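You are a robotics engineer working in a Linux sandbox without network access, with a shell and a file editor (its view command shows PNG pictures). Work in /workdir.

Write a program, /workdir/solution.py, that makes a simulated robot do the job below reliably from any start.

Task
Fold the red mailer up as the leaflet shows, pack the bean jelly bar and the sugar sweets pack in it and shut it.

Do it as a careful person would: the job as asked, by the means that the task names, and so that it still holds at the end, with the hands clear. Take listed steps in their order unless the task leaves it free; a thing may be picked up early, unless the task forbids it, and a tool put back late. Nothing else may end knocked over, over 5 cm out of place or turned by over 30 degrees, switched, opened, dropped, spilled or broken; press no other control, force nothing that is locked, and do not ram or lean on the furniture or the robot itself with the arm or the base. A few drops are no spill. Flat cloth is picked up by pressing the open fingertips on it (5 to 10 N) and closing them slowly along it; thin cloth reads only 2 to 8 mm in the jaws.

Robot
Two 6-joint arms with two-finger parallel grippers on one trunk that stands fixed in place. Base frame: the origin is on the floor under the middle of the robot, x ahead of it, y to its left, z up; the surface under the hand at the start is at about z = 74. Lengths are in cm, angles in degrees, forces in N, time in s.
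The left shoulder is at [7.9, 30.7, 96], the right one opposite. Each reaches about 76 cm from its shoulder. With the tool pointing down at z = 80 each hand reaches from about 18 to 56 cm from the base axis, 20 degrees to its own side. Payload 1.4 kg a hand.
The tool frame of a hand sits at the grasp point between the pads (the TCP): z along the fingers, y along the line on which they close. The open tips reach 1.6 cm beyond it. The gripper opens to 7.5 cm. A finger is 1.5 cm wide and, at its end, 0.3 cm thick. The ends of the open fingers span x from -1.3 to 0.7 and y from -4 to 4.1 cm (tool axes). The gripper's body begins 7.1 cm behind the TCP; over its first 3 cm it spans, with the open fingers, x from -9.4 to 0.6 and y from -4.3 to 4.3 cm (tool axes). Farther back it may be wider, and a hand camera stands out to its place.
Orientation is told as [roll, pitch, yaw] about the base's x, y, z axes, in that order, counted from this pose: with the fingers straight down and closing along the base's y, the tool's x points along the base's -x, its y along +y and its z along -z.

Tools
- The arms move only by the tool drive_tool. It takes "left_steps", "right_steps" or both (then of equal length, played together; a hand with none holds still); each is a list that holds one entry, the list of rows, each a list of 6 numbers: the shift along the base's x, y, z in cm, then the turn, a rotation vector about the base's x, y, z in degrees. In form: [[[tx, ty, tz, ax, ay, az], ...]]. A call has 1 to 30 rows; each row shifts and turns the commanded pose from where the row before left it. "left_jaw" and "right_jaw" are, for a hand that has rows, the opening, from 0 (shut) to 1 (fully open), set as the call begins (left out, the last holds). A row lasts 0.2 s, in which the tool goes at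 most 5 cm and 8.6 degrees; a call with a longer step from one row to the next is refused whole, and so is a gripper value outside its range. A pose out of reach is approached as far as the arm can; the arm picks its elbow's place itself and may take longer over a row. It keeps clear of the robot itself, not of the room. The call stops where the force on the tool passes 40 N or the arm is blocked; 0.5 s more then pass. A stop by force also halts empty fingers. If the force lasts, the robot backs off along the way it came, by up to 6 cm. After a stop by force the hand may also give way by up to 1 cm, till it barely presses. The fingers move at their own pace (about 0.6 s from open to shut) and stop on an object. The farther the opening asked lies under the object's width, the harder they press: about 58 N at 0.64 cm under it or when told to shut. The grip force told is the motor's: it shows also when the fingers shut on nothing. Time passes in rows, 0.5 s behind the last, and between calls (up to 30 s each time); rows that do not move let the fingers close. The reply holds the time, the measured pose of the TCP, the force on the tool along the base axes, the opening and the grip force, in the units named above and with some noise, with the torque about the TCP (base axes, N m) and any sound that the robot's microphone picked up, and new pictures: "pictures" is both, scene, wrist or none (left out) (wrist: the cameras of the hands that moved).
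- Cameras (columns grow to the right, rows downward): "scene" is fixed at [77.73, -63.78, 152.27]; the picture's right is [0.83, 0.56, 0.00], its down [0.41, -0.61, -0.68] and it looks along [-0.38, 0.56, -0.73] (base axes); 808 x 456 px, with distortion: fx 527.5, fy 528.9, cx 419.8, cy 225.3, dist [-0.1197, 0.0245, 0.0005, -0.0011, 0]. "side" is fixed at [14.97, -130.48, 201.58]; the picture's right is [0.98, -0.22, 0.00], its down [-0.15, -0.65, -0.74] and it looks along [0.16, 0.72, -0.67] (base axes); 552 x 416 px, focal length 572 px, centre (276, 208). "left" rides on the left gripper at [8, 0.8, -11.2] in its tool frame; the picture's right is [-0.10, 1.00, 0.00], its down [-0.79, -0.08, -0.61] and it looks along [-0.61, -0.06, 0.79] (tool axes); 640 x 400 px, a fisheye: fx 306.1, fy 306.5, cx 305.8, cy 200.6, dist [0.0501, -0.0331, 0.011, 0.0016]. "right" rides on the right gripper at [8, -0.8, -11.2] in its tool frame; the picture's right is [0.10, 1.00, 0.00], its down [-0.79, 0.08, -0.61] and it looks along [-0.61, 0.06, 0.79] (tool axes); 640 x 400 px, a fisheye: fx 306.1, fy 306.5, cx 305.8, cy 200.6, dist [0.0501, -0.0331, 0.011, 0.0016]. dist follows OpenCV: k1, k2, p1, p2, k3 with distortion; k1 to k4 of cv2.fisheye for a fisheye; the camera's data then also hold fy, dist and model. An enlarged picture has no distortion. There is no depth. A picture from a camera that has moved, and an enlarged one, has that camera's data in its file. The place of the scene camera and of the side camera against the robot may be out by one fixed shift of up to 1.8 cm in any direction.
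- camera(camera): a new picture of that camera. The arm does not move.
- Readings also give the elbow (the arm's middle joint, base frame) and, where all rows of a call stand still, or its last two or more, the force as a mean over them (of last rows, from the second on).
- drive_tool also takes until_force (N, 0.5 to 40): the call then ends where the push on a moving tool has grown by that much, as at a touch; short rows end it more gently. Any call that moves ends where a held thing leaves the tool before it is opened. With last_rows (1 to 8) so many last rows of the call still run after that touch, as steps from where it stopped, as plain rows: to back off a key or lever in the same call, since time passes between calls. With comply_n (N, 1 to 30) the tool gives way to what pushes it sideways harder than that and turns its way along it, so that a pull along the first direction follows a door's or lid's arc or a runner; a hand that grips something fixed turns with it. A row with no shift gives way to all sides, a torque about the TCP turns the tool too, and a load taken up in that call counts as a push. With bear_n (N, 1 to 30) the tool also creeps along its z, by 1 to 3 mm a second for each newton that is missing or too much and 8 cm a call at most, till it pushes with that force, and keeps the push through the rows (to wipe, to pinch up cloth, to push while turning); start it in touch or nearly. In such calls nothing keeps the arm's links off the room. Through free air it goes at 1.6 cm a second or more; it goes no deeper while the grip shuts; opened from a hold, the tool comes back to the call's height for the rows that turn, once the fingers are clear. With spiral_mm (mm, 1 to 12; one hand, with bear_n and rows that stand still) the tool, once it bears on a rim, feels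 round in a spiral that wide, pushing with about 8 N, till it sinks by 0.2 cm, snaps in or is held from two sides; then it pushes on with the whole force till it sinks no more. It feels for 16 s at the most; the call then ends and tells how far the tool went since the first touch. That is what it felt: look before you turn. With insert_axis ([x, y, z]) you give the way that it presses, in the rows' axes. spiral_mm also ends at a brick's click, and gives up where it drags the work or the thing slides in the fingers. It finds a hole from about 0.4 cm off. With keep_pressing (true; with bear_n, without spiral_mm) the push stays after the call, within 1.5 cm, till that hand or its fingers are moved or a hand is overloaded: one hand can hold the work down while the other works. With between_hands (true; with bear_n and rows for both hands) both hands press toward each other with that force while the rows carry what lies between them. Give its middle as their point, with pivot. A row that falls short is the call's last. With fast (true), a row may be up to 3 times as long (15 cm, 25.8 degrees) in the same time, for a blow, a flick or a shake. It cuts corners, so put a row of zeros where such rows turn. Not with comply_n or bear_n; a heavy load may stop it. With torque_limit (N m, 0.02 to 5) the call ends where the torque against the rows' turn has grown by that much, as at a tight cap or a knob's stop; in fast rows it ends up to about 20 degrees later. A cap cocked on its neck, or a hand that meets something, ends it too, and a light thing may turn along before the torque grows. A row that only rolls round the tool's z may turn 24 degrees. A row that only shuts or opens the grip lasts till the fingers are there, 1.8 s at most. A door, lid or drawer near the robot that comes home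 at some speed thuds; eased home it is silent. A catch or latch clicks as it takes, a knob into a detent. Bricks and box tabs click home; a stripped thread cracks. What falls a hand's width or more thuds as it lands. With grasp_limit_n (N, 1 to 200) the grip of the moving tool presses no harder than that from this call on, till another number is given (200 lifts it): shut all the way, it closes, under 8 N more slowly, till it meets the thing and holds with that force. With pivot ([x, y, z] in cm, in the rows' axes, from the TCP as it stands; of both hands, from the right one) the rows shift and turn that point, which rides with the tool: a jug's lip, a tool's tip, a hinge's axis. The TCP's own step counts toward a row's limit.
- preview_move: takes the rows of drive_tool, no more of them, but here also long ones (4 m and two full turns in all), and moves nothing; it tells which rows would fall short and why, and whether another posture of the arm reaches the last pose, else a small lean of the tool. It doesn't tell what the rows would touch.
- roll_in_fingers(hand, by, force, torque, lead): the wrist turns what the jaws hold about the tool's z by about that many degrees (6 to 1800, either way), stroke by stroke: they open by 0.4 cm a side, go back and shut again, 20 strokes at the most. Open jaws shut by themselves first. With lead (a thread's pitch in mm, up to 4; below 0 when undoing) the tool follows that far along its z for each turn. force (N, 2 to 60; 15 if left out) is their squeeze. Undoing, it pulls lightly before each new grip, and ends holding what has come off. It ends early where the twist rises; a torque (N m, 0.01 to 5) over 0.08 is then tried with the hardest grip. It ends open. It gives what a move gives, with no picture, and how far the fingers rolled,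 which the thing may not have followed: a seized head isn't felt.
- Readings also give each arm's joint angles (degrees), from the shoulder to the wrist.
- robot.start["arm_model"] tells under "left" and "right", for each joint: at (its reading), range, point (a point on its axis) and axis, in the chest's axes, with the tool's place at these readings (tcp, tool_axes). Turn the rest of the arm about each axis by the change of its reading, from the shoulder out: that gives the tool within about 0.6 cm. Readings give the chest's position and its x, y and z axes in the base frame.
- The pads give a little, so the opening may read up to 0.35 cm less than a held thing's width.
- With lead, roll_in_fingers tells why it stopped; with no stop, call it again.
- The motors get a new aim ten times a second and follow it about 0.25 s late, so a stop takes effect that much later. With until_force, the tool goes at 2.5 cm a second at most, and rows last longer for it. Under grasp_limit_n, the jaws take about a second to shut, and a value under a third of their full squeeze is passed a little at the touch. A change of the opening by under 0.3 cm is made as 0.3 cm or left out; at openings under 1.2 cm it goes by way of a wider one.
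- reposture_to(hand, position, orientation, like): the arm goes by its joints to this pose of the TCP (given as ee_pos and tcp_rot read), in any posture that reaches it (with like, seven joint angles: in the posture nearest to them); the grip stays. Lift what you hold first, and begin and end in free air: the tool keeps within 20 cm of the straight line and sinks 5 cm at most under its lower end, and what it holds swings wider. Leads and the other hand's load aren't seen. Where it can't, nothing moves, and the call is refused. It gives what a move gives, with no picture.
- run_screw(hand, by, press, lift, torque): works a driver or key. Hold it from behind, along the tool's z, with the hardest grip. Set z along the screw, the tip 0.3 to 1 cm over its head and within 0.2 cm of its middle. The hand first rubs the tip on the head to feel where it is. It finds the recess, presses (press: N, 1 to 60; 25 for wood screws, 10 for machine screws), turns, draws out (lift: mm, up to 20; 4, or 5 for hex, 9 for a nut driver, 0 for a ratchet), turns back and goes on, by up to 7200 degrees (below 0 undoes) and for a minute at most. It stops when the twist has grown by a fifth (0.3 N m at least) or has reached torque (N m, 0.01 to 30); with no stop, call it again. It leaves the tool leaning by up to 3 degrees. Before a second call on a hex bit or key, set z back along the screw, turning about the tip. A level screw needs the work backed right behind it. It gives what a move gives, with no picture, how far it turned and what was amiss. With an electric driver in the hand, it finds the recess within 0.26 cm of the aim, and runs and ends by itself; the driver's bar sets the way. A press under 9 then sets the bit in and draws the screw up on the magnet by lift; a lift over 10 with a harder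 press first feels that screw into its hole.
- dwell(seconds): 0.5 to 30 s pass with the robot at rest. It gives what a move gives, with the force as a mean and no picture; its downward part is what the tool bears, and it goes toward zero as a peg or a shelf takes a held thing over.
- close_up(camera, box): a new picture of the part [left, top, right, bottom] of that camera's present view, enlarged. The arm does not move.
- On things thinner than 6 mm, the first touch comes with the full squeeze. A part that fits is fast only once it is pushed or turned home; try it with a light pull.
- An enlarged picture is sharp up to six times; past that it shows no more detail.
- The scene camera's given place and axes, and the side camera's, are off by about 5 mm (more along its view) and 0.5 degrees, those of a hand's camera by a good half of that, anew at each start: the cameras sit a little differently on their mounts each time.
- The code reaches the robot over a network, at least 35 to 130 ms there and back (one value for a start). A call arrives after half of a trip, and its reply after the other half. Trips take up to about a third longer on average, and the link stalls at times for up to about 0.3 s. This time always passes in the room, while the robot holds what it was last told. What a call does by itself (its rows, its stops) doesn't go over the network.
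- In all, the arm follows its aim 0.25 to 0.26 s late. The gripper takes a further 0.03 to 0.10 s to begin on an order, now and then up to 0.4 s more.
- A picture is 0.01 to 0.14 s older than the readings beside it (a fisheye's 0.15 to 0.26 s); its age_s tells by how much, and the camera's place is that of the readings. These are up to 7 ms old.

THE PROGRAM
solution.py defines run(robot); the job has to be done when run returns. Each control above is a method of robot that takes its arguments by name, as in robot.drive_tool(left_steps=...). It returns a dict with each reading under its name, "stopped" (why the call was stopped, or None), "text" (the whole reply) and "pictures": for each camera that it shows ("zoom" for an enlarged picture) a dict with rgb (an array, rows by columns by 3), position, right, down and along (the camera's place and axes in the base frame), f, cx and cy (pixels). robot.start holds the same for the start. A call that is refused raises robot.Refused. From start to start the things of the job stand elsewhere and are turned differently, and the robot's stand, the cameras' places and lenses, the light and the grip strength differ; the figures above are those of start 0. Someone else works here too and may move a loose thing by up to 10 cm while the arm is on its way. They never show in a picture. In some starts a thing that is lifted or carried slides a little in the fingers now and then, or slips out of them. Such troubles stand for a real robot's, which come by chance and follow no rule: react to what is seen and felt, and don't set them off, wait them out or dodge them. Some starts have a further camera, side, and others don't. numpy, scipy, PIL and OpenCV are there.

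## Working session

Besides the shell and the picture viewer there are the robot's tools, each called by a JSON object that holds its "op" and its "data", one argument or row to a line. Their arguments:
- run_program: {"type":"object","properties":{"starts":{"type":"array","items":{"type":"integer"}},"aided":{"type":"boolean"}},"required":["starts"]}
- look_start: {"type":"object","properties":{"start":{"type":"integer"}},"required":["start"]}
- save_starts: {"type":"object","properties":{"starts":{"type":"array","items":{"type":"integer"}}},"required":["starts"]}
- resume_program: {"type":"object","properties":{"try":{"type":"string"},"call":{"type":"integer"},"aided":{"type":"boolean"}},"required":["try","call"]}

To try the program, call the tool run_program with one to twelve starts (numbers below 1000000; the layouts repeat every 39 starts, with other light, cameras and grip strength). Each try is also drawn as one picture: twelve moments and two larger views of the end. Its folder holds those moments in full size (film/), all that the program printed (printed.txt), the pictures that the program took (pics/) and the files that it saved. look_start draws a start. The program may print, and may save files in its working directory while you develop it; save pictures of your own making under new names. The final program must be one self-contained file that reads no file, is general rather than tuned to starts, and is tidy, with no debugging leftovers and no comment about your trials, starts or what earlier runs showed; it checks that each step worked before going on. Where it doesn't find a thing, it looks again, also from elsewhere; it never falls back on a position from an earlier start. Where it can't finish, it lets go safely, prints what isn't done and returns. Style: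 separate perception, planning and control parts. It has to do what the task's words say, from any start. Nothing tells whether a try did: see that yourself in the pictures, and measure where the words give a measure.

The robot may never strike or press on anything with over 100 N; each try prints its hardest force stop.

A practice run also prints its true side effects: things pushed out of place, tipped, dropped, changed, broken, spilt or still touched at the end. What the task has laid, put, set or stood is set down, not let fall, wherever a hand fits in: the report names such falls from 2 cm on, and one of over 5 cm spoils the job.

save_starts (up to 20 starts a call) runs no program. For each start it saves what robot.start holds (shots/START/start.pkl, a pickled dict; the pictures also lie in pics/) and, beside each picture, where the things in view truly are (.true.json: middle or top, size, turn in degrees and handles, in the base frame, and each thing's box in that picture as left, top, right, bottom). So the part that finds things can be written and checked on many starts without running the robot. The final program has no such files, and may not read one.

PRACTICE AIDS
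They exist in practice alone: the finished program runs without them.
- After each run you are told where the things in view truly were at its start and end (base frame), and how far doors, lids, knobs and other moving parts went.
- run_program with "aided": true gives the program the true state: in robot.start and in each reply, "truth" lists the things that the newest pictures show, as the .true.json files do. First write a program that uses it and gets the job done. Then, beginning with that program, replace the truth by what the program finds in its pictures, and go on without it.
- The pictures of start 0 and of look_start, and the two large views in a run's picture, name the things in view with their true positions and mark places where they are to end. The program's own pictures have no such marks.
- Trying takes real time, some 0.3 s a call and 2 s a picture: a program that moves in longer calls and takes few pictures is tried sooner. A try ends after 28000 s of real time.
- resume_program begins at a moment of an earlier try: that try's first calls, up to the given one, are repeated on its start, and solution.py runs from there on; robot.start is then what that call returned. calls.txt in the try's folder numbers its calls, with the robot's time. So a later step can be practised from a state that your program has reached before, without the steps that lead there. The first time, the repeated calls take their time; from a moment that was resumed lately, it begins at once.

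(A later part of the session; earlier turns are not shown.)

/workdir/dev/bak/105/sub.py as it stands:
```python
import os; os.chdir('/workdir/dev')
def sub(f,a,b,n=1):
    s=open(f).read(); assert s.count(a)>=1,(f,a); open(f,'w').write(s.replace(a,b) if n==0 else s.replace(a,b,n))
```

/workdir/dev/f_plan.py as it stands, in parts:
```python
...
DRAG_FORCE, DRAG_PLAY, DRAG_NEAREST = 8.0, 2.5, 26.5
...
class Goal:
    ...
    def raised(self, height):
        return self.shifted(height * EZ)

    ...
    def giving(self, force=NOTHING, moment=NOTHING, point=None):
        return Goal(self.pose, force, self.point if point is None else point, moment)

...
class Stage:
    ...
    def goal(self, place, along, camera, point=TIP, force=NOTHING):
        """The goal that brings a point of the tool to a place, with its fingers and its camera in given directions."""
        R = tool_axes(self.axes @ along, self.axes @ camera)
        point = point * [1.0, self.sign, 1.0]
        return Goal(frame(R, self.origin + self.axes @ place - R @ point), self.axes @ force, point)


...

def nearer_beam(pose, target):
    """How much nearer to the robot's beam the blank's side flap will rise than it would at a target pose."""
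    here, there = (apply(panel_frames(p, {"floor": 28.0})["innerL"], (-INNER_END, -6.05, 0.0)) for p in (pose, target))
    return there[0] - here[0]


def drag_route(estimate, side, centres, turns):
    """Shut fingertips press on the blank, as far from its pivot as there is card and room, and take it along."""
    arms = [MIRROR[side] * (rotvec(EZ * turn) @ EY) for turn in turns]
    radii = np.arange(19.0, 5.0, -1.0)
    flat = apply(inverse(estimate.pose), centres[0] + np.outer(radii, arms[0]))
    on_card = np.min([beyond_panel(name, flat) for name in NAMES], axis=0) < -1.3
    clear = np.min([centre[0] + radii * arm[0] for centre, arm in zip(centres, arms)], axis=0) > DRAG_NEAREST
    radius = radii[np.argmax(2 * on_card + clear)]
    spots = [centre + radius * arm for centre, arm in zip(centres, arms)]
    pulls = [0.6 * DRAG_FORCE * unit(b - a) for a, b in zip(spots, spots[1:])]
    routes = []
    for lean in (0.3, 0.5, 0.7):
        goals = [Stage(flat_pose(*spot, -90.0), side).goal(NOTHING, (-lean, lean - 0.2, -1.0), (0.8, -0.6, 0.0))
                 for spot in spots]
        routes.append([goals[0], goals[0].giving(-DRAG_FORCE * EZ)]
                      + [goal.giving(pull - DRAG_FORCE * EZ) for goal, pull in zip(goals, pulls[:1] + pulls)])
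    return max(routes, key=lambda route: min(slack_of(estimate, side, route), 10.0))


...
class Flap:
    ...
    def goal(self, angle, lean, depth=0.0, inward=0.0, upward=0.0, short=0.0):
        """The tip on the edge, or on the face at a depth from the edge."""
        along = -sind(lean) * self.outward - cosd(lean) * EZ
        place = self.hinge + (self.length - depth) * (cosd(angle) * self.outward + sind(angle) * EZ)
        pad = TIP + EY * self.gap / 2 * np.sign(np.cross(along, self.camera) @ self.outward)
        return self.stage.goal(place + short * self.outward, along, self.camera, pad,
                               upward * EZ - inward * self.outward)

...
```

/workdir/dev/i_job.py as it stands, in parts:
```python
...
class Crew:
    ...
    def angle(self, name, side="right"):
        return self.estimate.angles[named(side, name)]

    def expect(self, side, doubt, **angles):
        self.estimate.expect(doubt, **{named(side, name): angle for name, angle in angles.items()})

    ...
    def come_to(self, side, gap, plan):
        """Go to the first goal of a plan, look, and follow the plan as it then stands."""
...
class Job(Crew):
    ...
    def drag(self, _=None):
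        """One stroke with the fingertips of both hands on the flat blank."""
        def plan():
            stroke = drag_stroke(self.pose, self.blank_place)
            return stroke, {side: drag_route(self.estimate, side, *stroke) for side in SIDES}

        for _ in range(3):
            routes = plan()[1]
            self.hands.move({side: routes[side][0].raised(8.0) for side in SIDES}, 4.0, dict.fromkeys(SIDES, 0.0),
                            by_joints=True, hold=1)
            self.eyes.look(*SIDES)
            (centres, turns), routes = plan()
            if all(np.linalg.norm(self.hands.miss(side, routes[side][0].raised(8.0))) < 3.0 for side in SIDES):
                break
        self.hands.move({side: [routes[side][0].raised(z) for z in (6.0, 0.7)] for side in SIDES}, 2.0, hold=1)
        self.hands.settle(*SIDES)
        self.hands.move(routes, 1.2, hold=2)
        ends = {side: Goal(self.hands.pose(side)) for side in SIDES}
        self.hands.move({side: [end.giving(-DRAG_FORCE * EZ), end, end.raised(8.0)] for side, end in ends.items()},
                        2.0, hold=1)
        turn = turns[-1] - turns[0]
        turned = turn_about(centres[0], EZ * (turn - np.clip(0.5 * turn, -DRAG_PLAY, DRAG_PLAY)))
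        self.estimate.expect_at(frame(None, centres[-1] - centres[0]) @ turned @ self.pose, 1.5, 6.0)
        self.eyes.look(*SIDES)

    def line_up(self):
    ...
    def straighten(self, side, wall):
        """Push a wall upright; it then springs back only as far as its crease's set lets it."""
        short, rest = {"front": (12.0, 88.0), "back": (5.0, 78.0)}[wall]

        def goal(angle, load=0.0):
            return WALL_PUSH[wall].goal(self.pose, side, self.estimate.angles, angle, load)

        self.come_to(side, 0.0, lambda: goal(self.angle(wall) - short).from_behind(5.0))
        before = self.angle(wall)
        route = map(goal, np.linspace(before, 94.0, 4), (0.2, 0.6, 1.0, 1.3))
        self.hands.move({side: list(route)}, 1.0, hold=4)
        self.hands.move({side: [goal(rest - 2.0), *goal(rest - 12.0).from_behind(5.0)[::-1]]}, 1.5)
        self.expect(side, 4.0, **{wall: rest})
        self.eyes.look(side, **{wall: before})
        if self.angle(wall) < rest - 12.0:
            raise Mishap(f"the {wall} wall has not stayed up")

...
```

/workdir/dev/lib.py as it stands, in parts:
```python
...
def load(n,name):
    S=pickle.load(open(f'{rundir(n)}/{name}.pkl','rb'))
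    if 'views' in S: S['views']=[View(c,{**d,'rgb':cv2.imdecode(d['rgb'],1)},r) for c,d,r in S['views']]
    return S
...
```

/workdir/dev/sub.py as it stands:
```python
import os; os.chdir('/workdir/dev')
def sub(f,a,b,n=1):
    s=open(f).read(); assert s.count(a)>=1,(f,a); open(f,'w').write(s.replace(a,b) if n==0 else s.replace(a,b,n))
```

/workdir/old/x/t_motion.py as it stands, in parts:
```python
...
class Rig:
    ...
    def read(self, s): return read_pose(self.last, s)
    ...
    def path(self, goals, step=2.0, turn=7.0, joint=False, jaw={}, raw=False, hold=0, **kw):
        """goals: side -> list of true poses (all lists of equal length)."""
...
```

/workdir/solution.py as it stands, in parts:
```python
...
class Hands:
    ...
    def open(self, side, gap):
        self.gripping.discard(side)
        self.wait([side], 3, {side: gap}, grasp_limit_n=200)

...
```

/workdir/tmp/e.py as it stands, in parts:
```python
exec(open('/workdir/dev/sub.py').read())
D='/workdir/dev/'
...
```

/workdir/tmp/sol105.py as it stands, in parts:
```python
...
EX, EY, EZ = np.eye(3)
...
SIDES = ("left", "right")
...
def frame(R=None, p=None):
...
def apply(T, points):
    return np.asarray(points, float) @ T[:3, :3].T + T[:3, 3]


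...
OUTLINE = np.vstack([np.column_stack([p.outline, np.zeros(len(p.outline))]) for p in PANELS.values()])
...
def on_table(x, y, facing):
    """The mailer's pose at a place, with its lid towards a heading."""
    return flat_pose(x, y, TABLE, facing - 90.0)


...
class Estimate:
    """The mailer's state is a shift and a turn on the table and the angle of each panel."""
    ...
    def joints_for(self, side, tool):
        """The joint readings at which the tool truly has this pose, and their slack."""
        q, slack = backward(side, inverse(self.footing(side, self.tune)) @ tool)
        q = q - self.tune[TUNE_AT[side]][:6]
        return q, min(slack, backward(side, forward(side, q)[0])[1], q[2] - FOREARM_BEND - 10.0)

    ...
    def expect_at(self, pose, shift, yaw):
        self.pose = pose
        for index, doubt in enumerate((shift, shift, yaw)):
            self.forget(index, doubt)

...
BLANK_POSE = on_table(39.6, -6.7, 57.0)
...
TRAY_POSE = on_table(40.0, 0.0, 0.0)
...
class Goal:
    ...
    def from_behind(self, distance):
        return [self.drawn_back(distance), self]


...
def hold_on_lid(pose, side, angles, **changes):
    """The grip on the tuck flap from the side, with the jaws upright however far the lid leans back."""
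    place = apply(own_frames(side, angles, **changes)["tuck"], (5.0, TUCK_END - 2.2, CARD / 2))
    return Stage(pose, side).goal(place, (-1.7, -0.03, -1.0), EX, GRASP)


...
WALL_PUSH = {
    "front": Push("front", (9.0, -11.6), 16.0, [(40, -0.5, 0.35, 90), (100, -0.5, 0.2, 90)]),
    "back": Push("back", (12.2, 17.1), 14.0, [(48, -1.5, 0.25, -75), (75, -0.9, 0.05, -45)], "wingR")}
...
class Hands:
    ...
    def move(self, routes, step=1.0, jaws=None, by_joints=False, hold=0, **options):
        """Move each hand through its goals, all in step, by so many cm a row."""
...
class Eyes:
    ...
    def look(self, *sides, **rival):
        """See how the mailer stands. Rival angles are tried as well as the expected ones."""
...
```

View /workdir/tmp/a1093.png

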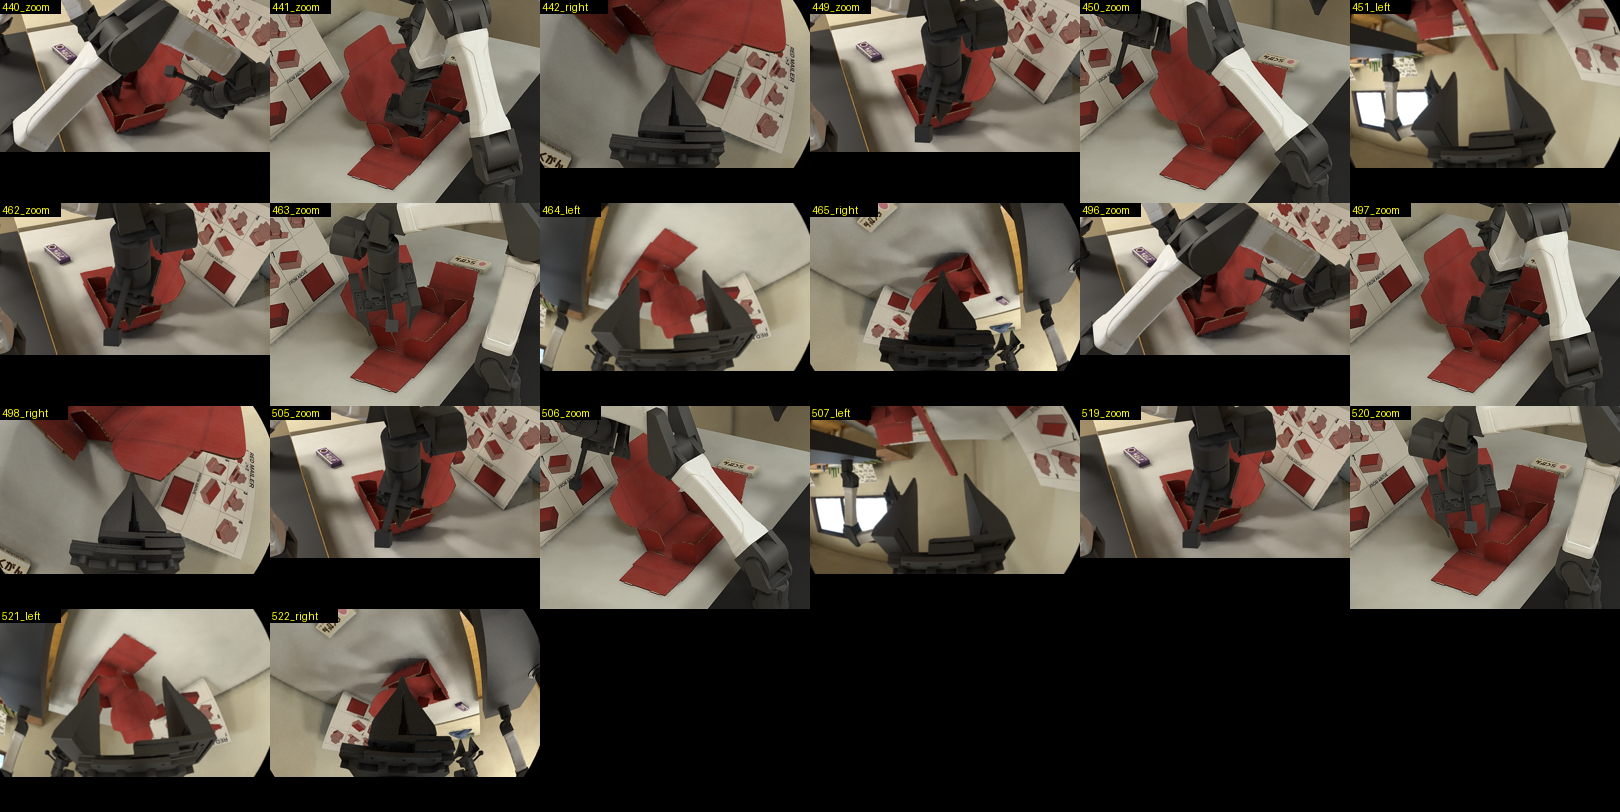

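View /workdir/tmp/a1100.png

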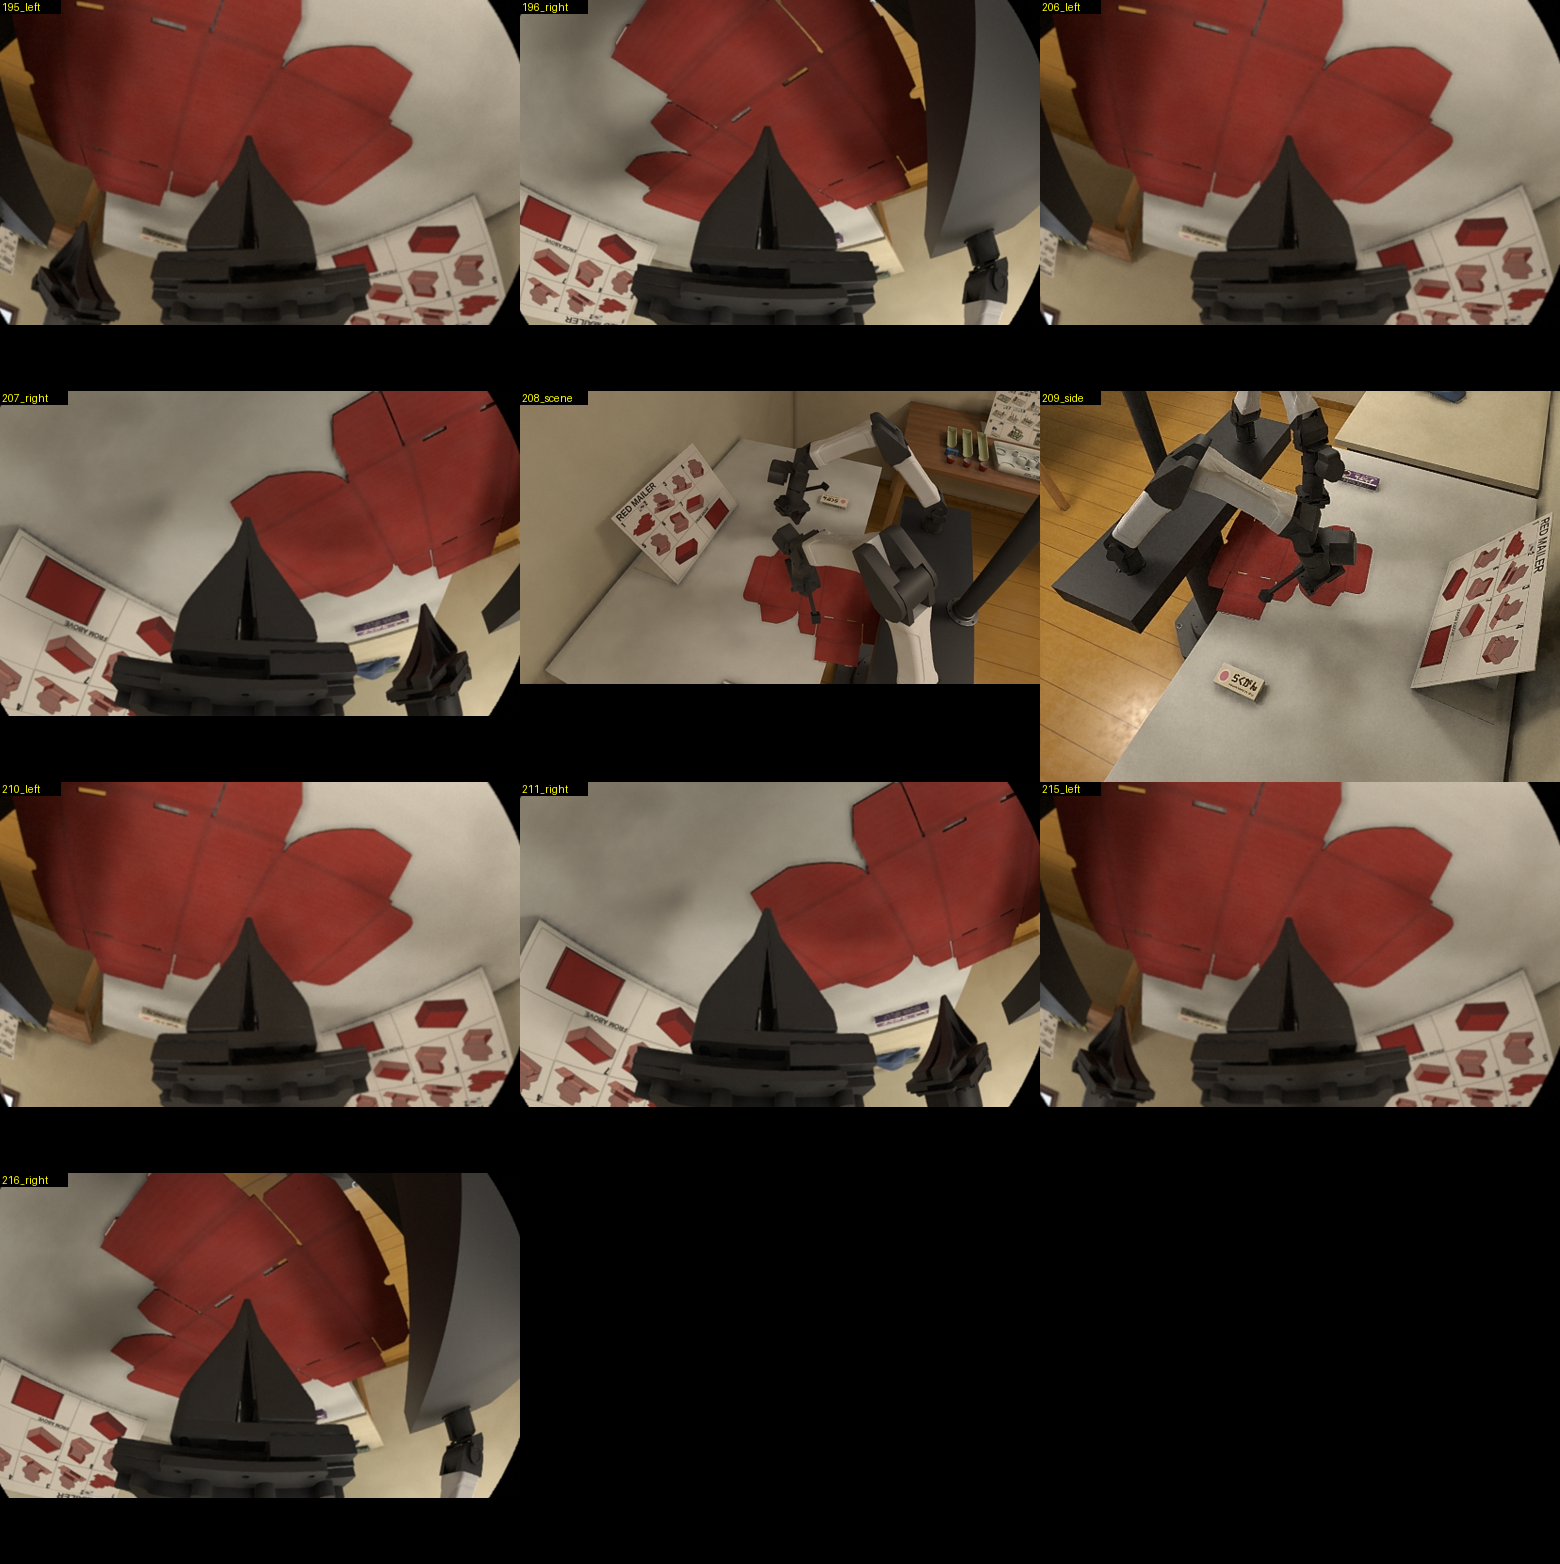

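```bash
cd /workdir; python3 - <<'E'
import glob,json
for f in sorted(glob.glob('runs/105_start1100/pics/*_left.json'))[8:40]:
    n=int(f.split('/')[-1][:3]);d=json.load(open(f))
    try: r=json.load(open(f.replace('%03d_left'%n,'%03d_right'%(n+1))))
    except Exception: r=None
    print(n,[round(x,1) for x in d['position']],[round(x,2) for x in d['along']], r and [round(x,1) for x in r['position']])
E
grep -n "^class Hands" -A150 solution.py | sed -n 1,150p
```

```text
43 [51.8, 28.9, 92.3] [0.14, -0.62, -0.77] None
57 [35.5, 39.4, 92.7] [0.64, -0.06, -0.76] None
91 [41.1, 11.9, 92.0] [0.41, -0.74, -0.53] [40.9, -38.4, 93.0]
103 [30.4, 26.0, 91.8] [0.41, -0.73, -0.54] [31.3, -24.3, 92.8]
109 [32.2, 23.2, 91.7] [0.41, -0.73, -0.54] [32.5, -27.8, 93.3]
119 [30.4, 26.0, 91.9] [0.4, -0.73, -0.55] [31.1, -24.7, 92.8]
124 [38.1, 22.2, 91.7] [0.41, -0.74, -0.54] [23.1, -24.7, 93.3]
135 [23.1, 23.1, 91.8] [0.41, -0.74, -0.54] [40.9, -24.0, 92.0]
139 [23.1, 23.1, 91.8] [0.41, -0.74, -0.54] [40.9, -24.0, 92.0]
144 [25.0, 23.9, 91.6] [0.4, -0.74, -0.54] [25.4, -27.4, 93.3]
154 [29.9, 25.0, 92.0] [0.38, -0.74, -0.55] [33.4, -26.5, 92.5]
159 [27.4, 28.5, 91.7] [0.41, -0.73, -0.54] [27.6, -26.8, 93.4]
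169 [28.4, 28.8, 92.0] [0.35, -0.74, -0.58] [33.4, -26.5, 92.6]
174 [31.6, 18.3, 91.7] [0.41, -0.74, -0.54] [21.2, -25.4, 93.3]
179 [27.5, 28.6, 91.8] [0.41, -0.73, -0.54] [27.5, -26.8, 93.2]
189 [28.6, 28.7, 92.0] [0.36, -0.73, -0.58] [33.4, -26.5, 92.7]
195 [31.7, 18.5, 91.6] [0.41, -0.74, -0.53] [21.1, -26.2, 93.4]
206 [32.6, 17.0, 91.8] [0.41, -0.74, -0.53] [44.2, -28.3, 92.9]
210 [32.6, 17.0, 91.8] [0.41, -0.74, -0.53] [44.2, -28.3, 92.9]
215 [33.0, 16.8, 91.8] [0.4, -0.74, -0.54] [21.4, -29.6, 93.3]
226 [32.6, 16.9, 91.8] [0.41, -0.74, -0.53] [45.3, -30.1, 93.0]
230 [32.6, 16.9, 91.8] [0.41, -0.74, -0.53] [45.3, -30.1, 93.0]
235 [33.1, 16.4, 91.8] [0.4, -0.74, -0.54] [21.4, -29.8, 93.3]
246 [32.7, 16.7, 91.8] [0.42, -0.74, -0.53] [45.1, -30.1, 92.9]
250 [32.7, 16.7, 91.8] [0.42, -0.74, -0.53] [45.1, -30.1, 92.9]
255 [33.3, 16.4, 91.6] [0.4, -0.74, -0.54] [21.8, -29.9, 93.2]
266 [32.6, 16.7, 91.9] [0.41, -0.74, -0.54] [44.9, -30.1, 92.8]
270 [32.6, 16.7, 91.9] [0.41, -0.74, -0.54] [44.9, -30.1, 92.9]
275 [33.0, 16.5, 91.9] [0.41, -0.74, -0.54] [22.3, -29.1, 93.2]
286 [32.7, 16.8, 91.8] [0.42, -0.74, -0.53] [44.6, -29.5, 92.8]
290 [32.7, 16.8, 91.8] [0.42, -0.74, -0.53] [44.6, -29.5, 92.8]
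295 [32.5, 15.5, 91.8] [0.4, -0.74, -0.54] [22.6, -29.1, 93.4]
1388:class Hands:
1389-    def __init__(self, robot, estimate):
1390-        self.robot, self.estimate, self.reply = robot, estimate, robot.start
1391-        self.sent, self.rest, self.lead, self.slip = {}, {}, {}, {}
1392-        self.clicks, self.gripping, self.adrift = 0, set(), set()
1393-        for side in SIDES:
1394-            self.anchor(side)
1395-
1396-    def anchor(self, side, sag=0.0):
1397-        self.sent[side] = frame(None, -sag * EZ) @ read_pose(self.reply, side)
1398-        self.rest[side] = backward(side, self.sent[side])[0]
1399-        self.lead[side], self.slip[side] = np.zeros(6), np.zeros(6)
1400-
1401-    def trim(self, side):
1402-        """In free air: book a hand's standing error, so that the following moves make up for it."""
1403-        error = row_between(commanded(side, [self.rest[side]]), read_pose(self.reply, side))
1404-        if side in self.adrift or np.linalg.norm(error[:3]) > 0.55 or np.linalg.norm(error[3:]) > 1.5:
1405-            self.adrift.discard(side)
1406-            sent = self.sent[side]
1407-            self.sent[side] = frame(rotvec(error[3:]) @ sent[:3, :3], sent[:3, 3] + error[:3])
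1408-            self.wait([side])
1409-
1410-    def joints(self, side):
1411-        return backward(side, read_pose(self.reply, side))[0]
1412-
1413-    def pose(self, side):
1414-        return self.estimate.tool(side, self.joints(side))
1415-
1416-    def aim(self, side):
1417-        return self.estimate.tool(side, self.rest[side])
1418-
1419-    def gap(self, side):
1420-        return self.reply[side + "_finger_gap"]
1421-
1422-    def balls(self, side):
1423-        return robot_balls(side, self.pose(side), self.gap(side))
1424-
1425-    def move(self, routes, step=1.0, jaws=None, by_joints=False, hold=0, **options):
1426-        """Move each hand through its goals, all in step, by so many cm a row."""
1427-        routes = {side: route if isinstance(route, list) else [route] for side, route in routes.items()}
1428-        states = {side: [(self.rest[side], self.lead[side], self.slip[side])] for side in routes}
1429-        for leg in zip(*routes.values()):
1430-            ways = {side: self.way(side, states[side][-1], goal, by_joints) for side, goal in zip(routes, leg)}
1431-            count = max(self.rows_needed(side, way, step) for side, way in ways.items())
1432-            for side, way in ways.items():
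1433-                for k in range(count):
1434-                    q, lead = way((k + 1) / count)
1435-                    before, _, slip = states[side][-1]
1436-                    states[side].append((q, lead, np.clip(slip + 2.0 * (q - before), -JOINT_FRICTION, JOINT_FRICTION)))
1437-        self.send({side: rows[1:] + rows[-1:] * hold for side, rows in states.items()}, jaws or {}, options)
1438-
1439-    def way(self, side, state, goal, by_joints):
1440-        q0, lead0, _ = state
1441-        q1, slack = self.estimate.joints_for(side, goal.pose)
1442-        if slack < LEAST_SLACK:
1443-            raise OutOfReach("out of reach")
1444-        lead1 = joint_lead(side, q1, goal.force, goal.point, goal.moment)
1445-        start = self.estimate.tool(side, q0)
1446-
1447-        def at(s):
1448-            q = q0 + (q1 - q0) * s if by_joints else self.estimate.joints_for(side, blend(start, goal.pose, s))[0]
1449-            return q, lead0 + (lead1 - lead0) * s
1450-        return at
1451-
1452-    @staticmethod
1453-    def rows_needed(side, way, step):
1454-        poses = [commanded(side, way(s)) for s in np.linspace(0, 1, 7)]
1455-        rows = np.array([row_between(a, b) for a, b in zip(poses, poses[1:])])
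1456-        turn = min(6.5, 4.0 * step)
1457-        need = max(np.linalg.norm(rows[:, :3], axis=1).max() / step, np.linalg.norm(rows[:, 3:], axis=1).max() / turn)
1458-        return max(1, int(np.ceil(6 * need - 0.01)))
1459-
1460-    def send(self, states, jaws, options):
1461-        poses = {side: [commanded(side, state) for state in rows] for side, rows in states.items()}
1462-        total = len(next(iter(states.values())))
1463-        for begin in range(0, total, 30):
1464-            end = min(begin + 30, total)
1465-            call = dict(options)
1466-            for side in states:
1467-                chain = [self.sent[side]] + poses[side][begin:end]
1468-                call[side + "_steps"] = [[row_between(a, b).tolist() for a, b in zip(chain, chain[1:])]]
1469-                if side in jaws:
1470-                    call[side + "_jaw"] = float(np.clip(jaws[side] / OPENING, 0.0, 1.0))
1471-            try:
1472-                self.reply = self.robot.drive_tool(**call)
1473-            except self.robot.Refused as refusal:
1474-                raise Mishap(str(refusal)) from refusal
1475-            for side in states:
1476-                self.sent[side] = poses[side][end - 1]
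1477-                self.rest[side], self.lead[side], self.slip[side] = states[side][end - 1]
1478-            self.clicks += "click" in self.reply["text"]
1479-            self.heed(set(states))
1480-
1481-    def heed(self, moved):
1482-        """Answer a stop or a shortfall of the last call. Card slipping off fingers that only guide it is no harm."""
1483-        stopped = self.reply["stopped"]
1484-        shortfalls = re.findall(r"short by ([\d.]+) cm and ([\d.]+) degrees", self.reply["text"])
1485-        if stopped:
1486-            harmless = "left the tool" in stopped and not moved & self.gripping
1487-            for side in sorted(SIDES, key=moved.__contains__):
1488-                self.take_up(side, harmless if side in moved else np.any(self.lead[side]))
1489-            if not harmless:
1490-                raise Mishap(stopped)
1491-        elif any(float(shift) > 1.0 or float(turn) > 5.0 for shift, turn in shortfalls):
1492-            self.adrift |= moved
1493-            for side in moved:
1494-                self.anchor(side, SAG)
1495-            raise OutOfReach("out of reach")
1496-
1497-    def take_up(self, side, going_on):
1498-        """A stop takes aim and lead off both hands; give them back to a hand that is to go on."""
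1499-        rest, lead, slip = self.rest[side], self.lead[side], self.slip[side]
1500-        self.anchor(side, SAG)
1501-        self.adrift.add(side)
1502-        if going_on:
1503-            start = self.rest[side]
1504-            shares = np.linspace(0.0, 1.0, 6 + int(np.abs(rest + lead - start).sum() / 4.0))[1:]
1505-            self.send({side: [(start + (rest - start) * s, lead * s, slip * s) for s in shares]}, {}, {})
1506-
1507-    def give(self, side, point):
1508-        """How far a point of the tool moves for a newton of lead along each axis."""
1509-        q = self.joints(side)
1510-        here = apply(forward(side, q)[0], point)
1511-        return np.column_stack([apply(forward(side, q + joint_lead(side, q, axis, point))[0], point) - here
1512-                                for axis in np.eye(3)])
1513-
1514-    def miss(self, side, goal):
1515-        return apply(goal.pose, goal.point) - apply(self.pose(side), goal.point)
1516-
1517-    def behind(self, side, goal):
1518-        """The newtons that a push lacks, told by how far its point trails the goal."""
1519-        way = unit(goal.force)
1520-        return float(way @ self.miss(side, goal) / (way @ self.give(side, goal.point) @ way))
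1521-
1522-    def push(self, side, route, spare):
1523-        """Push through goals one at a time, mending the planned force by up to some newtons as the card answers."""
1524-        extra = 0.0
1525-        for goal in route:
1526-            extra = float(np.clip(extra, -np.linalg.norm(goal.force), spare))
1527-            self.move({side: goal.giving(goal.force + extra * unit(goal.force))})
1528-            extra += 0.6 * self.behind(side, goal)
1529-
1530-    def steer(self, side, route, spare):
1531-        """Go through goals one at a time, mending the planned force in any direction to keep the point on them."""
1532-        extra = np.zeros(3)
1533-        for goal in route:
1534-            extra = unit(extra) * min(np.linalg.norm(extra), spare)
1535-            self.move({side: goal.giving(goal.force + extra)}, 0.8, hold=1)
1536-            extra = extra + 0.6 * np.linalg.solve(self.give(side, goal.point), self.miss(side, goal))
1537-
```

```bash
cd /workdir/dev; cat mk.sh; ls *.py | tr '\n' ' '; f=$(grep -l "OPT *=" *.py | head -1); echo $f; cat $f | head -120; python3 - <<'E'
exec(open('/workdir/dev/lib.py').read())
e=Estimate()
for b in (60,65,68,73,78):
    pose=on_table(38.9,-0.4,-1.0)
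    ang={**e.angles,'back':b,'lid':1.0}
    g=hold_on_lid(pose,'left',ang)
    print(b,[round(e.joints_for('left',x.pose)[1],1) for x in g.from_behind(5.0)], g.pose[:3,3])
print(TRAY_POSE,BLANK_POSE,WALL_PUSH['back'].__dict__)
E
```

```text
#!/bin/bash
# mk.sh [final | "python lines"]
cd /workdir/dev; F="a_base.py b_kin.py c_model.py d_shape.py e_track.py f_plan.py g_hands.py h_eyes.py i_job.py"
if [ "$1" = final ]; then cat $F > ../solution.py; else cat $F z_hook.py > ../solution.py; echo "$1" >> ../solution.py; fi
python3 -m py_compile ../solution.py
a_base.py b_kin.py c_model.py d_shape.py e_track.py f_plan.py g_hands.py h_eyes.py i_job.py lib.py mont.py sub.py z_hook.py z_hook.py


# dev-only hooks
import pickle, os, sys, time, traceback
LOG = open('log.txt', 'a')
OPT = dict(override=True, resume=None, until=None, keep=True)
def log(*a):
    def f(x):
        if isinstance(x, np.ndarray): return np.round(x, 1).tolist()
        if isinstance(x, (float, np.floating)): return round(float(x), 2)
        if isinstance(x, dict): return ' '.join(f'{k}={f(v)}' for k, v in x.items())
        if isinstance(x, (list, tuple)): return [f(v) for v in x]
        return x
    print(*[f(x) for x in a], file=LOG, flush=True)
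TRUE_NAMES = {'inner wall': 'inner', 'front ear': 'front_ear', 'back ear': 'back_ear', 'wall top': 'rim', 'outer wall': 'outer', 'front wall': 'front', 'back wall': 'back', 'lid': 'lid', 'lid wing': 'wing', 'tuck flap': 'tuck'}
def short(n):
    w = n.split()[2:]; tag = {'left': 'L', 'right': 'R'}.get(w[0], '')
    return TRUE_NAMES[' '.join(w[1:] if tag else w)] + tag
def caller(depth=2, n=3):
    f = sys._getframe(depth); w = []
    while f:
        if f.f_code.co_name not in ('<lambda>', 'persist', 'call', 'send', 'move', 'wrapped', 'hooked_look', '<dictcomp>', '<listcomp>') and isinstance(f.f_locals.get('self'), Crew): w.append(f'{f.f_code.co_name}:{f.f_lineno}')
        f = f.f_back
    return '<'.join(w[:n])
class Spy:
    def __init__(self, robot):
        self.r = robot; self.start = robot.start; self.Refused = robot.Refused; self.n = 0; self.T = {}; self.fresh = {}; self.last = robot.start; self.note(robot.start); self.calls = open('where.txt', 'a')
    def note(self, r):
        for t in r.get('truth', []) or []:
            if r.get('pictures') or t['name'] not in self.T: self.T[t['name']] = t; self.fresh[t['name']] = self.n
    def __getattr__(self, name):
        def call(**kw):
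            r = getattr(self.r, name)(**kw); self.n += 1; self.note(r)
            if 'left_ee_pos' in r: self.last = r
            L = self.last; m = [s for s in SIDES if s + '_steps' in kw]
            print(self.n, round(L['t'], 1), name, kw.get('camera', ''), caller(), *[f"{s[0]}{len(kw[s + '_steps'][0])} p{np.round(L[s + '_ee_pos'], 1).tolist()} F{np.round(L[s + '_ft_force']).astype(int).tolist()} g{L[s + '_finger_gap']} M{np.round(L[s + '_torque'], 1).tolist()}" for s in m], file=self.calls, flush=True)
            for line in r.get('text', '').split('\n'):
                if line.strip() and not line.startswith(('t:', 'left_', 'right_', 'chest', 'truth', 'stops so far')) and name not in ('camera', 'close_up', 'preview_move') and 'joints allow' not in line: log(f'  [{self.n}] !', line[:200], caller(n=2))
            return r
        return call
    def since(self, n): return {k: t for k, t in self.T.items() if self.fresh[k] > n}
PIVOT_Y = {'back_ear': 9.86, 'front_ear': -9.86, 'wing': 19.35}
def true_state(T, est):
    """true pose (or None), angles seen, and the floor's roll, in the estimate's terms"""
    raw = {short(n): t['now'] for n, t in T.items() if 'now' in t and n.startswith('red mailer')}
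    A = {**est.angles, 'back': est.angles['back'] + est.angles['floor'], **raw, 'floor': 0.0}
    F = panel_frames(np.eye(4), A); P, Q = [], []
    for n, t in T.items():
        if 'now' in t and n.startswith('red mailer'):
            p = PANELS[short(n)]
            if all(k in raw or k == 'floor' for k in lineage(p.name)[:-1]) and (p.parent in (None, 'floor') or len(raw) < 8):
                c = p.point + EY * PIVOT_Y.get(p.name[:-1], 0)
                for d in (-5, 5): P.append(apply(F[p.name], c + d * p.axis)); Q.append(vec(*t['pivot']) + d * vec(*t['axis']))
    if len(P) < 4: return None, {k: v for k, v in raw.items() if k != 'back'}, 0.0
    P, Q = np.array(P), np.array(Q); R = Rotation.align_vectors(Q - Q.mean(0), P - P.mean(0))[0].as_matrix()
    M = frame(R, Q.mean(0) - R @ P.mean(0)); yaw = heading(R[:, 0]); L = rotvec(-EZ * yaw) @ R
    raw['floor'] = float(np.degrees(np.arctan2(-L[2, 1], L[1, 1])))
    if 'back' in raw: raw['back'] -= raw['floor']
    crease = apply(M, PANELS['back'].point); o = crease - rotvec(EZ * yaw) @ PANELS['back'].point
    return flat_pose(o[0], o[1], TABLE, yaw), raw, (float(np.degrees(np.arcsin(R[2, 0]))), o[2] - TABLE)
def where(P): return np.array([P[0, 3], P[1, 3], wrap(heading(P[:3, 0]) + 90)])
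_View = View.__init__
def _view_init(self, camera, data, reply):
    _View(self, camera, data, reply); self.raw = (camera, data, reply)
View.__init__ = _view_init
def packed_view(v):
    c, d, r = v.raw
    return c, {**d, 'rgb': cv2.imencode('.png', np.ascontiguousarray(d['rgb']), [cv2.IMWRITE_PNG_COMPRESSION, 1])[1]}, {a: b for a, b in r.items() if a not in ('pictures', 'text', 'truth')}
def snapshot(est): return dict(tune=est.tune.copy(), pose=est.pose.copy(), angles=dict(est.angles), cov=est.cov.copy(), filled=est.filled)
STAT = {}
_fit, _misfit = Estimate.fit, Silhouettes.misfit
def _hfit(self, *a, **k):
    STAT['match'] = r = _fit(self, *a, **k); return r
def _hmis(self):
    STAT['mis'] = r = _misfit(self); return r
Estimate.fit, Silhouettes.misfit = _hfit, _hmis
def hook_eyes(name):
    inner = getattr(Eyes, name)
    def hooked_look(self, *a, **k):
        R, est = self.robot, self.estimate
        if OPT['resume']: return
        if getattr(self, 'inside', 0):
            log('    (lost)', STAT); return inner(self, *a, **k)
        n0, prior, t0 = R.n, snapshot(est), time.process_time(); self.got = []; self.inside = 1; STAT.clear()
        try: return inner(self, *a, **k)
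        finally:
            self.inside = 0; cpu = time.process_time() - t0; T = R.since(n0)
            P, A, roll = true_state(T, est); told = self.__dict__.setdefault('told', {})
            if OPT['keep']: pickle.dump(dict(kind=name, args=a, kw=k, prior=prior, post=snapshot(est), locked=set(self.locked), views=[packed_view(v) for v in self.got], truth=T, at=caller(1)), open(f'L{R.n:04d}.pkl', 'wb'))
            off = where(est.pose) - where(P) if P is not None else np.zeros(3); off[2] = wrap(off[2])
            shown = {}
            for key, v in est.angles.items():
                if key in A and abs(v - A[key]) > 3.0: shown[key] = f'{v:.0f}(T{A[key]:.0f})'; told[key] = v
                elif abs(v - told.get(key, 0)) > 3.0: shown[key] = f'{v:.0f}' + '?' * (key not in A and bool(T)); told[key] = v
            bad = np.linalg.norm(off[:2]) > 2.0 or abs(off[2]) > 5 or any(abs(est.angles[key] - v) > 14 for key, v in A.items())
            if name != 'tune' or bad or a[0] == 'right' and getattr(self, 'tn', 0) % 6 == 0:
                log(f"[{R.n}] {R.last['t']:.0f}s {caller(1, 2)}", where(est.pose), 'off', off if P is not None else '-', shown, f"m{STAT.get('match', 0):.2f}/{STAT.get('mis', 0):.2f} {cpu:.0f}s", *(['roll', roll] if P is not None and (abs(roll[0]) > 2 or abs(roll[1]) > .5) else []), 'BAD' * int(bad))
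            if name == 'tune' and a[0] == 'right': self.tn = getattr(self, 'tn', 0) + 1
            if bad and OPT['override'] and name != 'tune':
                est.tune, est.cov = prior['tune'], prior['cov']; est.expect(2.0, **A)
                if P is not None: est.expect_at(P, .6, 1.5)
    setattr(Eyes, name, hooked_look)
for _n in ('look', 'search', 'tune'): hook_eyes(_n)
for _n in ('view', 'enlarged'):
    def _wrap(inner):
        def wrapped(self, *a, **k):
            v = inner(self, *a, **k); self.__dict__.setdefault('got', []).append(v); del self.got[:-8]; return v
        return wrapped
    setattr(Eyes, _n, _wrap(getattr(Eyes, _n)))
_find_item = find_item
def find_item(item, ground, estimate, view, centre, reach, level=TABLE):
    likeness, pose = _find_item(item, ground, estimate, view, centre, reach); t = SPY.T.get(item.name)
    if OPT['keep']: pickle.dump(dict(item=item.name, prior=snapshot(estimate), views=[packed_view(view)], centre=centre, reach=reach, level=level, truth=t), open(f'I{SPY.n:04d}.pkl', 'wb'))
    log(f'  [{SPY.n}] {item.name[:4]} {view.camera} {likeness:.2f}', np.array([*pose[:2, 3], heading(pose[:3, 0])]), *(['true', t['centre'], t['yaw'], t['tilt'], 'old' * (SPY.fresh[item.name] < SPY.n)] if t else []))
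    return likeness, pose
_mishap = Mishap.__init__
def _hmishap(self, *a):
    _mishap(self, *a); log(f'  [{SPY.n}] MISHAP', *a, caller(1))
Mishap.__init__ = _hmishap
def save_job(job, tag):
60 [np.float64(-10.0), np.float64(-2.3)] [56.81  4.29 94.06]
65 [0.4, 6.1] [55.03  4.32 94.95]
68 [4.5, 10.5] [53.93  4.34 95.42]
73 [11.9, 18.1] [52.04  4.37 96.06]
78 [19.7, 26.2] [50.1   4.41 96.53]
[[ 0.  1.  0. 40.]
 [-1.  0.  0.  0.]
 [ 0.  0.  1. 74.]
 [ 0.  0.  0.  1.]] [[ 0.84  0.54  0.   39.6 ]
 [-0.54  0.84  0.   -6.7 ]
 [ 0.    0.    1.   74.  ]
 [ 0.    0.    0.    1.  ]] {'hinge': 'back', 'spot': array([12.2, 17.1,  0. ]), 'keys': array([[ 48.  ,  -1.5 ,   0.25, -75.  ],
       [ 75.  ,  -0.9 ,   0.05, -45.  ]]), 'touched': 'wingR', 'force': np.float64(1.3396170840033144)}
```

```bash
cd /workdir/dev; sed -n '120,175p' z_hook.py | cut -c1-220; python3 - <<'E'
exec(open('/workdir/dev/sub.py').read())
sub('i_job.py','''        short, rest = {"front": (12.0, 88.0), "back": (5.0, 78.0)}[wall]
''','''        short, rest, tops = {"front": (12.0, 88.0, [94.0]), "back": (5.0, 78.0, [94.0, 101.0, 108.0])}[wall]
''')
sub('i_job.py','''        self.come_to(side, 0.0, lambda: goal(self.angle(wall) - short).from_behind(5.0))
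        before = self.angle(wall)
        route = map(goal, np.linspace(before, 94.0, 4), (0.2, 0.6, 1.0, 1.3))
        self.hands.move({side: list(route)}, 1.0, hold=4)
        self.hands.move({side: [goal(rest - 2.0), *goal(rest - 12.0).from_behind(5.0)[::-1]]}, 1.5)
        self.expect(side, 4.0, **{wall: rest})
        self.eyes.look(side, **{wall: before})
''','''        for top in tops:
            self.come_to(side, 0.0, lambda: goal(self.angle(wall) - short).from_behind(5.0))
            before = self.angle(wall)
            route = map(goal, np.linspace(before, top, 4), (0.2, 0.6, 1.0, 1.3))
            self.hands.move({side: list(route)}, 1.0, hold=4)
            self.hands.move({side: [goal(rest - 2.0), *goal(rest - 12.0).from_behind(5.0)[::-1]]}, 1.5)
            self.expect(side, 4.0, **{wall: rest})
            self.eyes.look(side, **{wall: before})
            if self.angle(wall) > rest - 8.0:
                return
''')
sub('f_plan.py','def drag_route(estimate, side, centres, turns):','def drag_route(estimate, side, centres, turns, force):')
sub('f_plan.py','pulls = [0.6 * DRAG_FORCE * unit','pulls = [0.6 * force * unit')
sub('f_plan.py','goals[0].giving(-DRAG_FORCE * EZ)]','goals[0].giving(-force * EZ)]')
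sub('f_plan.py','goal.giving(pull - DRAG_FORCE * EZ)','goal.giving(pull - force * EZ)')
sub('i_job.py','drag_route(self.estimate, side, *stroke) for','drag_route(self.estimate, side, *stroke, self.drag_force) for')
sub('i_job.py','''        self.hands.move({side: [end.giving(-DRAG_FORCE * EZ), end, end.raised(8.0)] for side, end in ends.items()},
''','''        self.hands.move({side: [end.giving(-self.drag_force * EZ), end, end.raised(8.0)] for side, end in ends.items()},
''')
sub('i_job.py','''        self.estimate.expect_at(frame(None, centres[-1] - centres[0]) @ turned @ self.pose, 1.5, 6.0)
        self.eyes.look(*SIDES)
''','''        before, expected = self.pose, frame(None, centres[-1] - centres[0]) @ turned @ self.pose
        self.estimate.expect_at(expected, 1.5, 6.0)
        self.eyes.look(*SIDES)
        if stalled(before, expected, self.pose):
            self.drag_force = min(self.drag_force + 4.0, 2.5 * DRAG_FORCE)
''')
sub('f_plan.py','''def nearer_beam(pose, target):''','''def stalled(before, expected, after):
    """Whether the blank has followed only a small part of a long stroke."""
    planned, made = (np.linalg.norm(apply(pose, OUTLINE) - apply(before, OUTLINE), axis=1).mean()
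                     for pose in (expected, after))
    return planned > 4.0 and made < 0.25 * planned


def nearer_beam(pose, target):''')
E
grep -n "blank_place = " i_job.py; grep -n "^class Job" -A8 i_job.py
```

```text
def save_job(job, tag):
    H, E = job.hands, job.eyes
    pickle.dump(dict(est=snapshot(job.estimate), hands={k: v for k, v in H.__dict__.items() if k not in ('robot', 'estimate', 'reply')}, n=SPY.n, T=SPY.T, fresh=SPY.fresh, last={a: b for a, b in H.reply.items() if a not 
                     fixed={c: {**p.__dict__, 'rgb': None} for c, p in E.fixed.items()}, places={i.name: p for i, p in E.places.items()}, locked=E.locked, eyes={k: v for k, v in E.__dict__.items() if k not in ('robot', '
                     job={k: v for k, v in job.__dict__.items() if k not in ('estimate', 'hands', 'eyes', 'holding')}, holding=job.holding and (job.holding[0], job.holding[1].__name__), tag=tag), open(f'S{SPY.n:04d}.pkl'
def load_job(job, path):
    S = pickle.load(open(path, 'rb')); job.estimate.__dict__.update(S['est']); job.hands.__dict__.update(S['hands']); job.hands.reply = SPY.last = S['last']
    SPY.n, SPY.T, SPY.fresh = S['n'], S['T'], S['fresh']; job.__dict__.update(S['job']); job.eyes.__dict__.update(S['eyes'])
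    job.holding = S['holding'] and (S['holding'][0], globals()[S['holding'][1]])
    job.eyes.fixed = {}
    for c, d in S['fixed'].items(): p = Picture.__new__(Picture); p.__dict__.update(d); job.eyes.fixed[c] = p
    job.eyes.places = {i: S['places'][i.name] for i in (BAR, PACK) if i.name in S['places']}
_persist = Crew.persist
class Enough(BaseException): pass
def _hpersist(self, what, act, done, *a, **k):
    if OPT['resume']:
        if not what.startswith(OPT['resume'][1]): return
        load_job(self, OPT['resume'][0]); OPT['resume'] = None; RESUMED.append(1)
    if OPT['until'] and what.startswith(OPT['until']): save_job(self, what); log(f'== [{SPY.n}] until', what); raise Enough
    def logged(count):
        save_job(self, what); log(f'== [{SPY.n}] {what} #{count}'); act(count)
    return _persist(self, what, logged, done, *a, **k)
Crew.persist = _hpersist
RESUMED = []
for _n in ('survey', 'locate', 'free_hands', 'park', 'line_up'):
    def _skip(inner):
        def wrapped(self, *a, **k):
            if not OPT['resume']: return inner(self, *a, **k)
        return wrapped
    setattr(Job, _n, _skip(getattr(Job, _n)))
_run = run
def run(robot):
    global SPY
    SPY = Spy(robot); t0 = time.time()
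    if OPT['resume']: SPY.start = {**robot.start, 'pictures': robot.start.get('pictures') or {}}
    try: _run(SPY)
    except Enough: pass
    except Exception: log(traceback.format_exc()); print('CRASH')
    log('END', SPY.n, 'calls', SPY.last['t'], 's; real', round(time.time() - t0), 'cpu', round(time.process_time()))
def peek(job, tag, side=None, goal=None, cams=('scene', 'side', 'right', 'left'), box=None):
    n0 = SPY.n
    for c in cams:
        if c in job.eyes.fixed: job.eyes.enlarged(c)
        elif c in SIDES: job.eyes.view(c)
    P, A, roll = true_state(SPY.since(n0), job.estimate); told = job.__dict__.setdefault('peeked', {})
    ch = {k: round(v) for k, v in A.items() if abs(v - told.get(k, 0)) > 1.5}; told.update({k: A[k] for k in ch}); M = job.pose[:3, :3]
    if P is not None:
        for n in ('bean jelly bar', 'sugar sweets pack'):
            t = SPY.since(n0).get(n)
            if t and np.linalg.norm(vec(*t['centre'])[:2] - P[:2, 3]) < 9: ch[n[:4]] = [*np.round(apply(inverse(P), t['centre']), 1).tolist(), round((t['yaw'] - heading(P[:3, 0]) + 90) % 180 - 90), t['tilt']]
    log(f'[{SPY.n}] {tag}', where(P) if P is not None else '-', roll, ch, *(['miss', job.hands.miss(side, goal) @ M, 'F', vec(*SPY.last[side + '_ft_force']) @ M, 'plan', goal.force @ M] if side else []))
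OPT['peek'] = (); OPT['cams'] = ('scene', 'side')
_move = Hands.move
def _hmove(self, routes, *a, **k):
    _move(self, routes, *a, **k); f = sys._getframe(1)
    while f and not isinstance(f.f_locals.get('self'), Crew): f = f.f_back
145:    blank_place = BLANK_POSE
328:            self.blank_place = nudged(self.blank_place, 1.2 - nearer_beam(self.pose, self.blank_place), 0.0, 0.0)
144:class Job(Crew):
145-    blank_place = BLANK_POSE
146-
147-    # -- getting ready
148-    def survey(self):
149-        try:
150-            self.eyes.search(((16.0, 28.0), 180.0))
151-        except Mishap:
152-            self.park(*SIDES)
```

```bash
cd /workdir/dev; python3 - <<'E'
exec(open('/workdir/dev/sub.py').read())
sub('i_job.py','''    blank_place = BLANK_POSE
''','''    blank_place, drag_force = BLANK_POSE, DRAG_FORCE
''')
E
cd /workdir; dev/mk.sh "OPT['override']=False; OPT['until']='lock the left side'; OPT['keep']=False
_st = stalled
def stalled(b, e, a):
    r = _st(b, e, a); log('   stroke', where(b), '->', where(e), 'got', where(a), 'STALL' * int(r))
    if r: OPT['until'] = 'bend the front crease'
    return r"; python3 -c "
import os;os.chdir('/tmp')
import sys;sys.path.insert(0,'/workdir')
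import solution as s
p=s.on_table(30,0,-73);print(s._st(p,s.on_table(36,0,-33),p),s._st(p,s.on_table(36,0,-33),s.on_table(35,0,-40)),s.OUTLINE.shape)"
```

```text
True False (98, 3)
```

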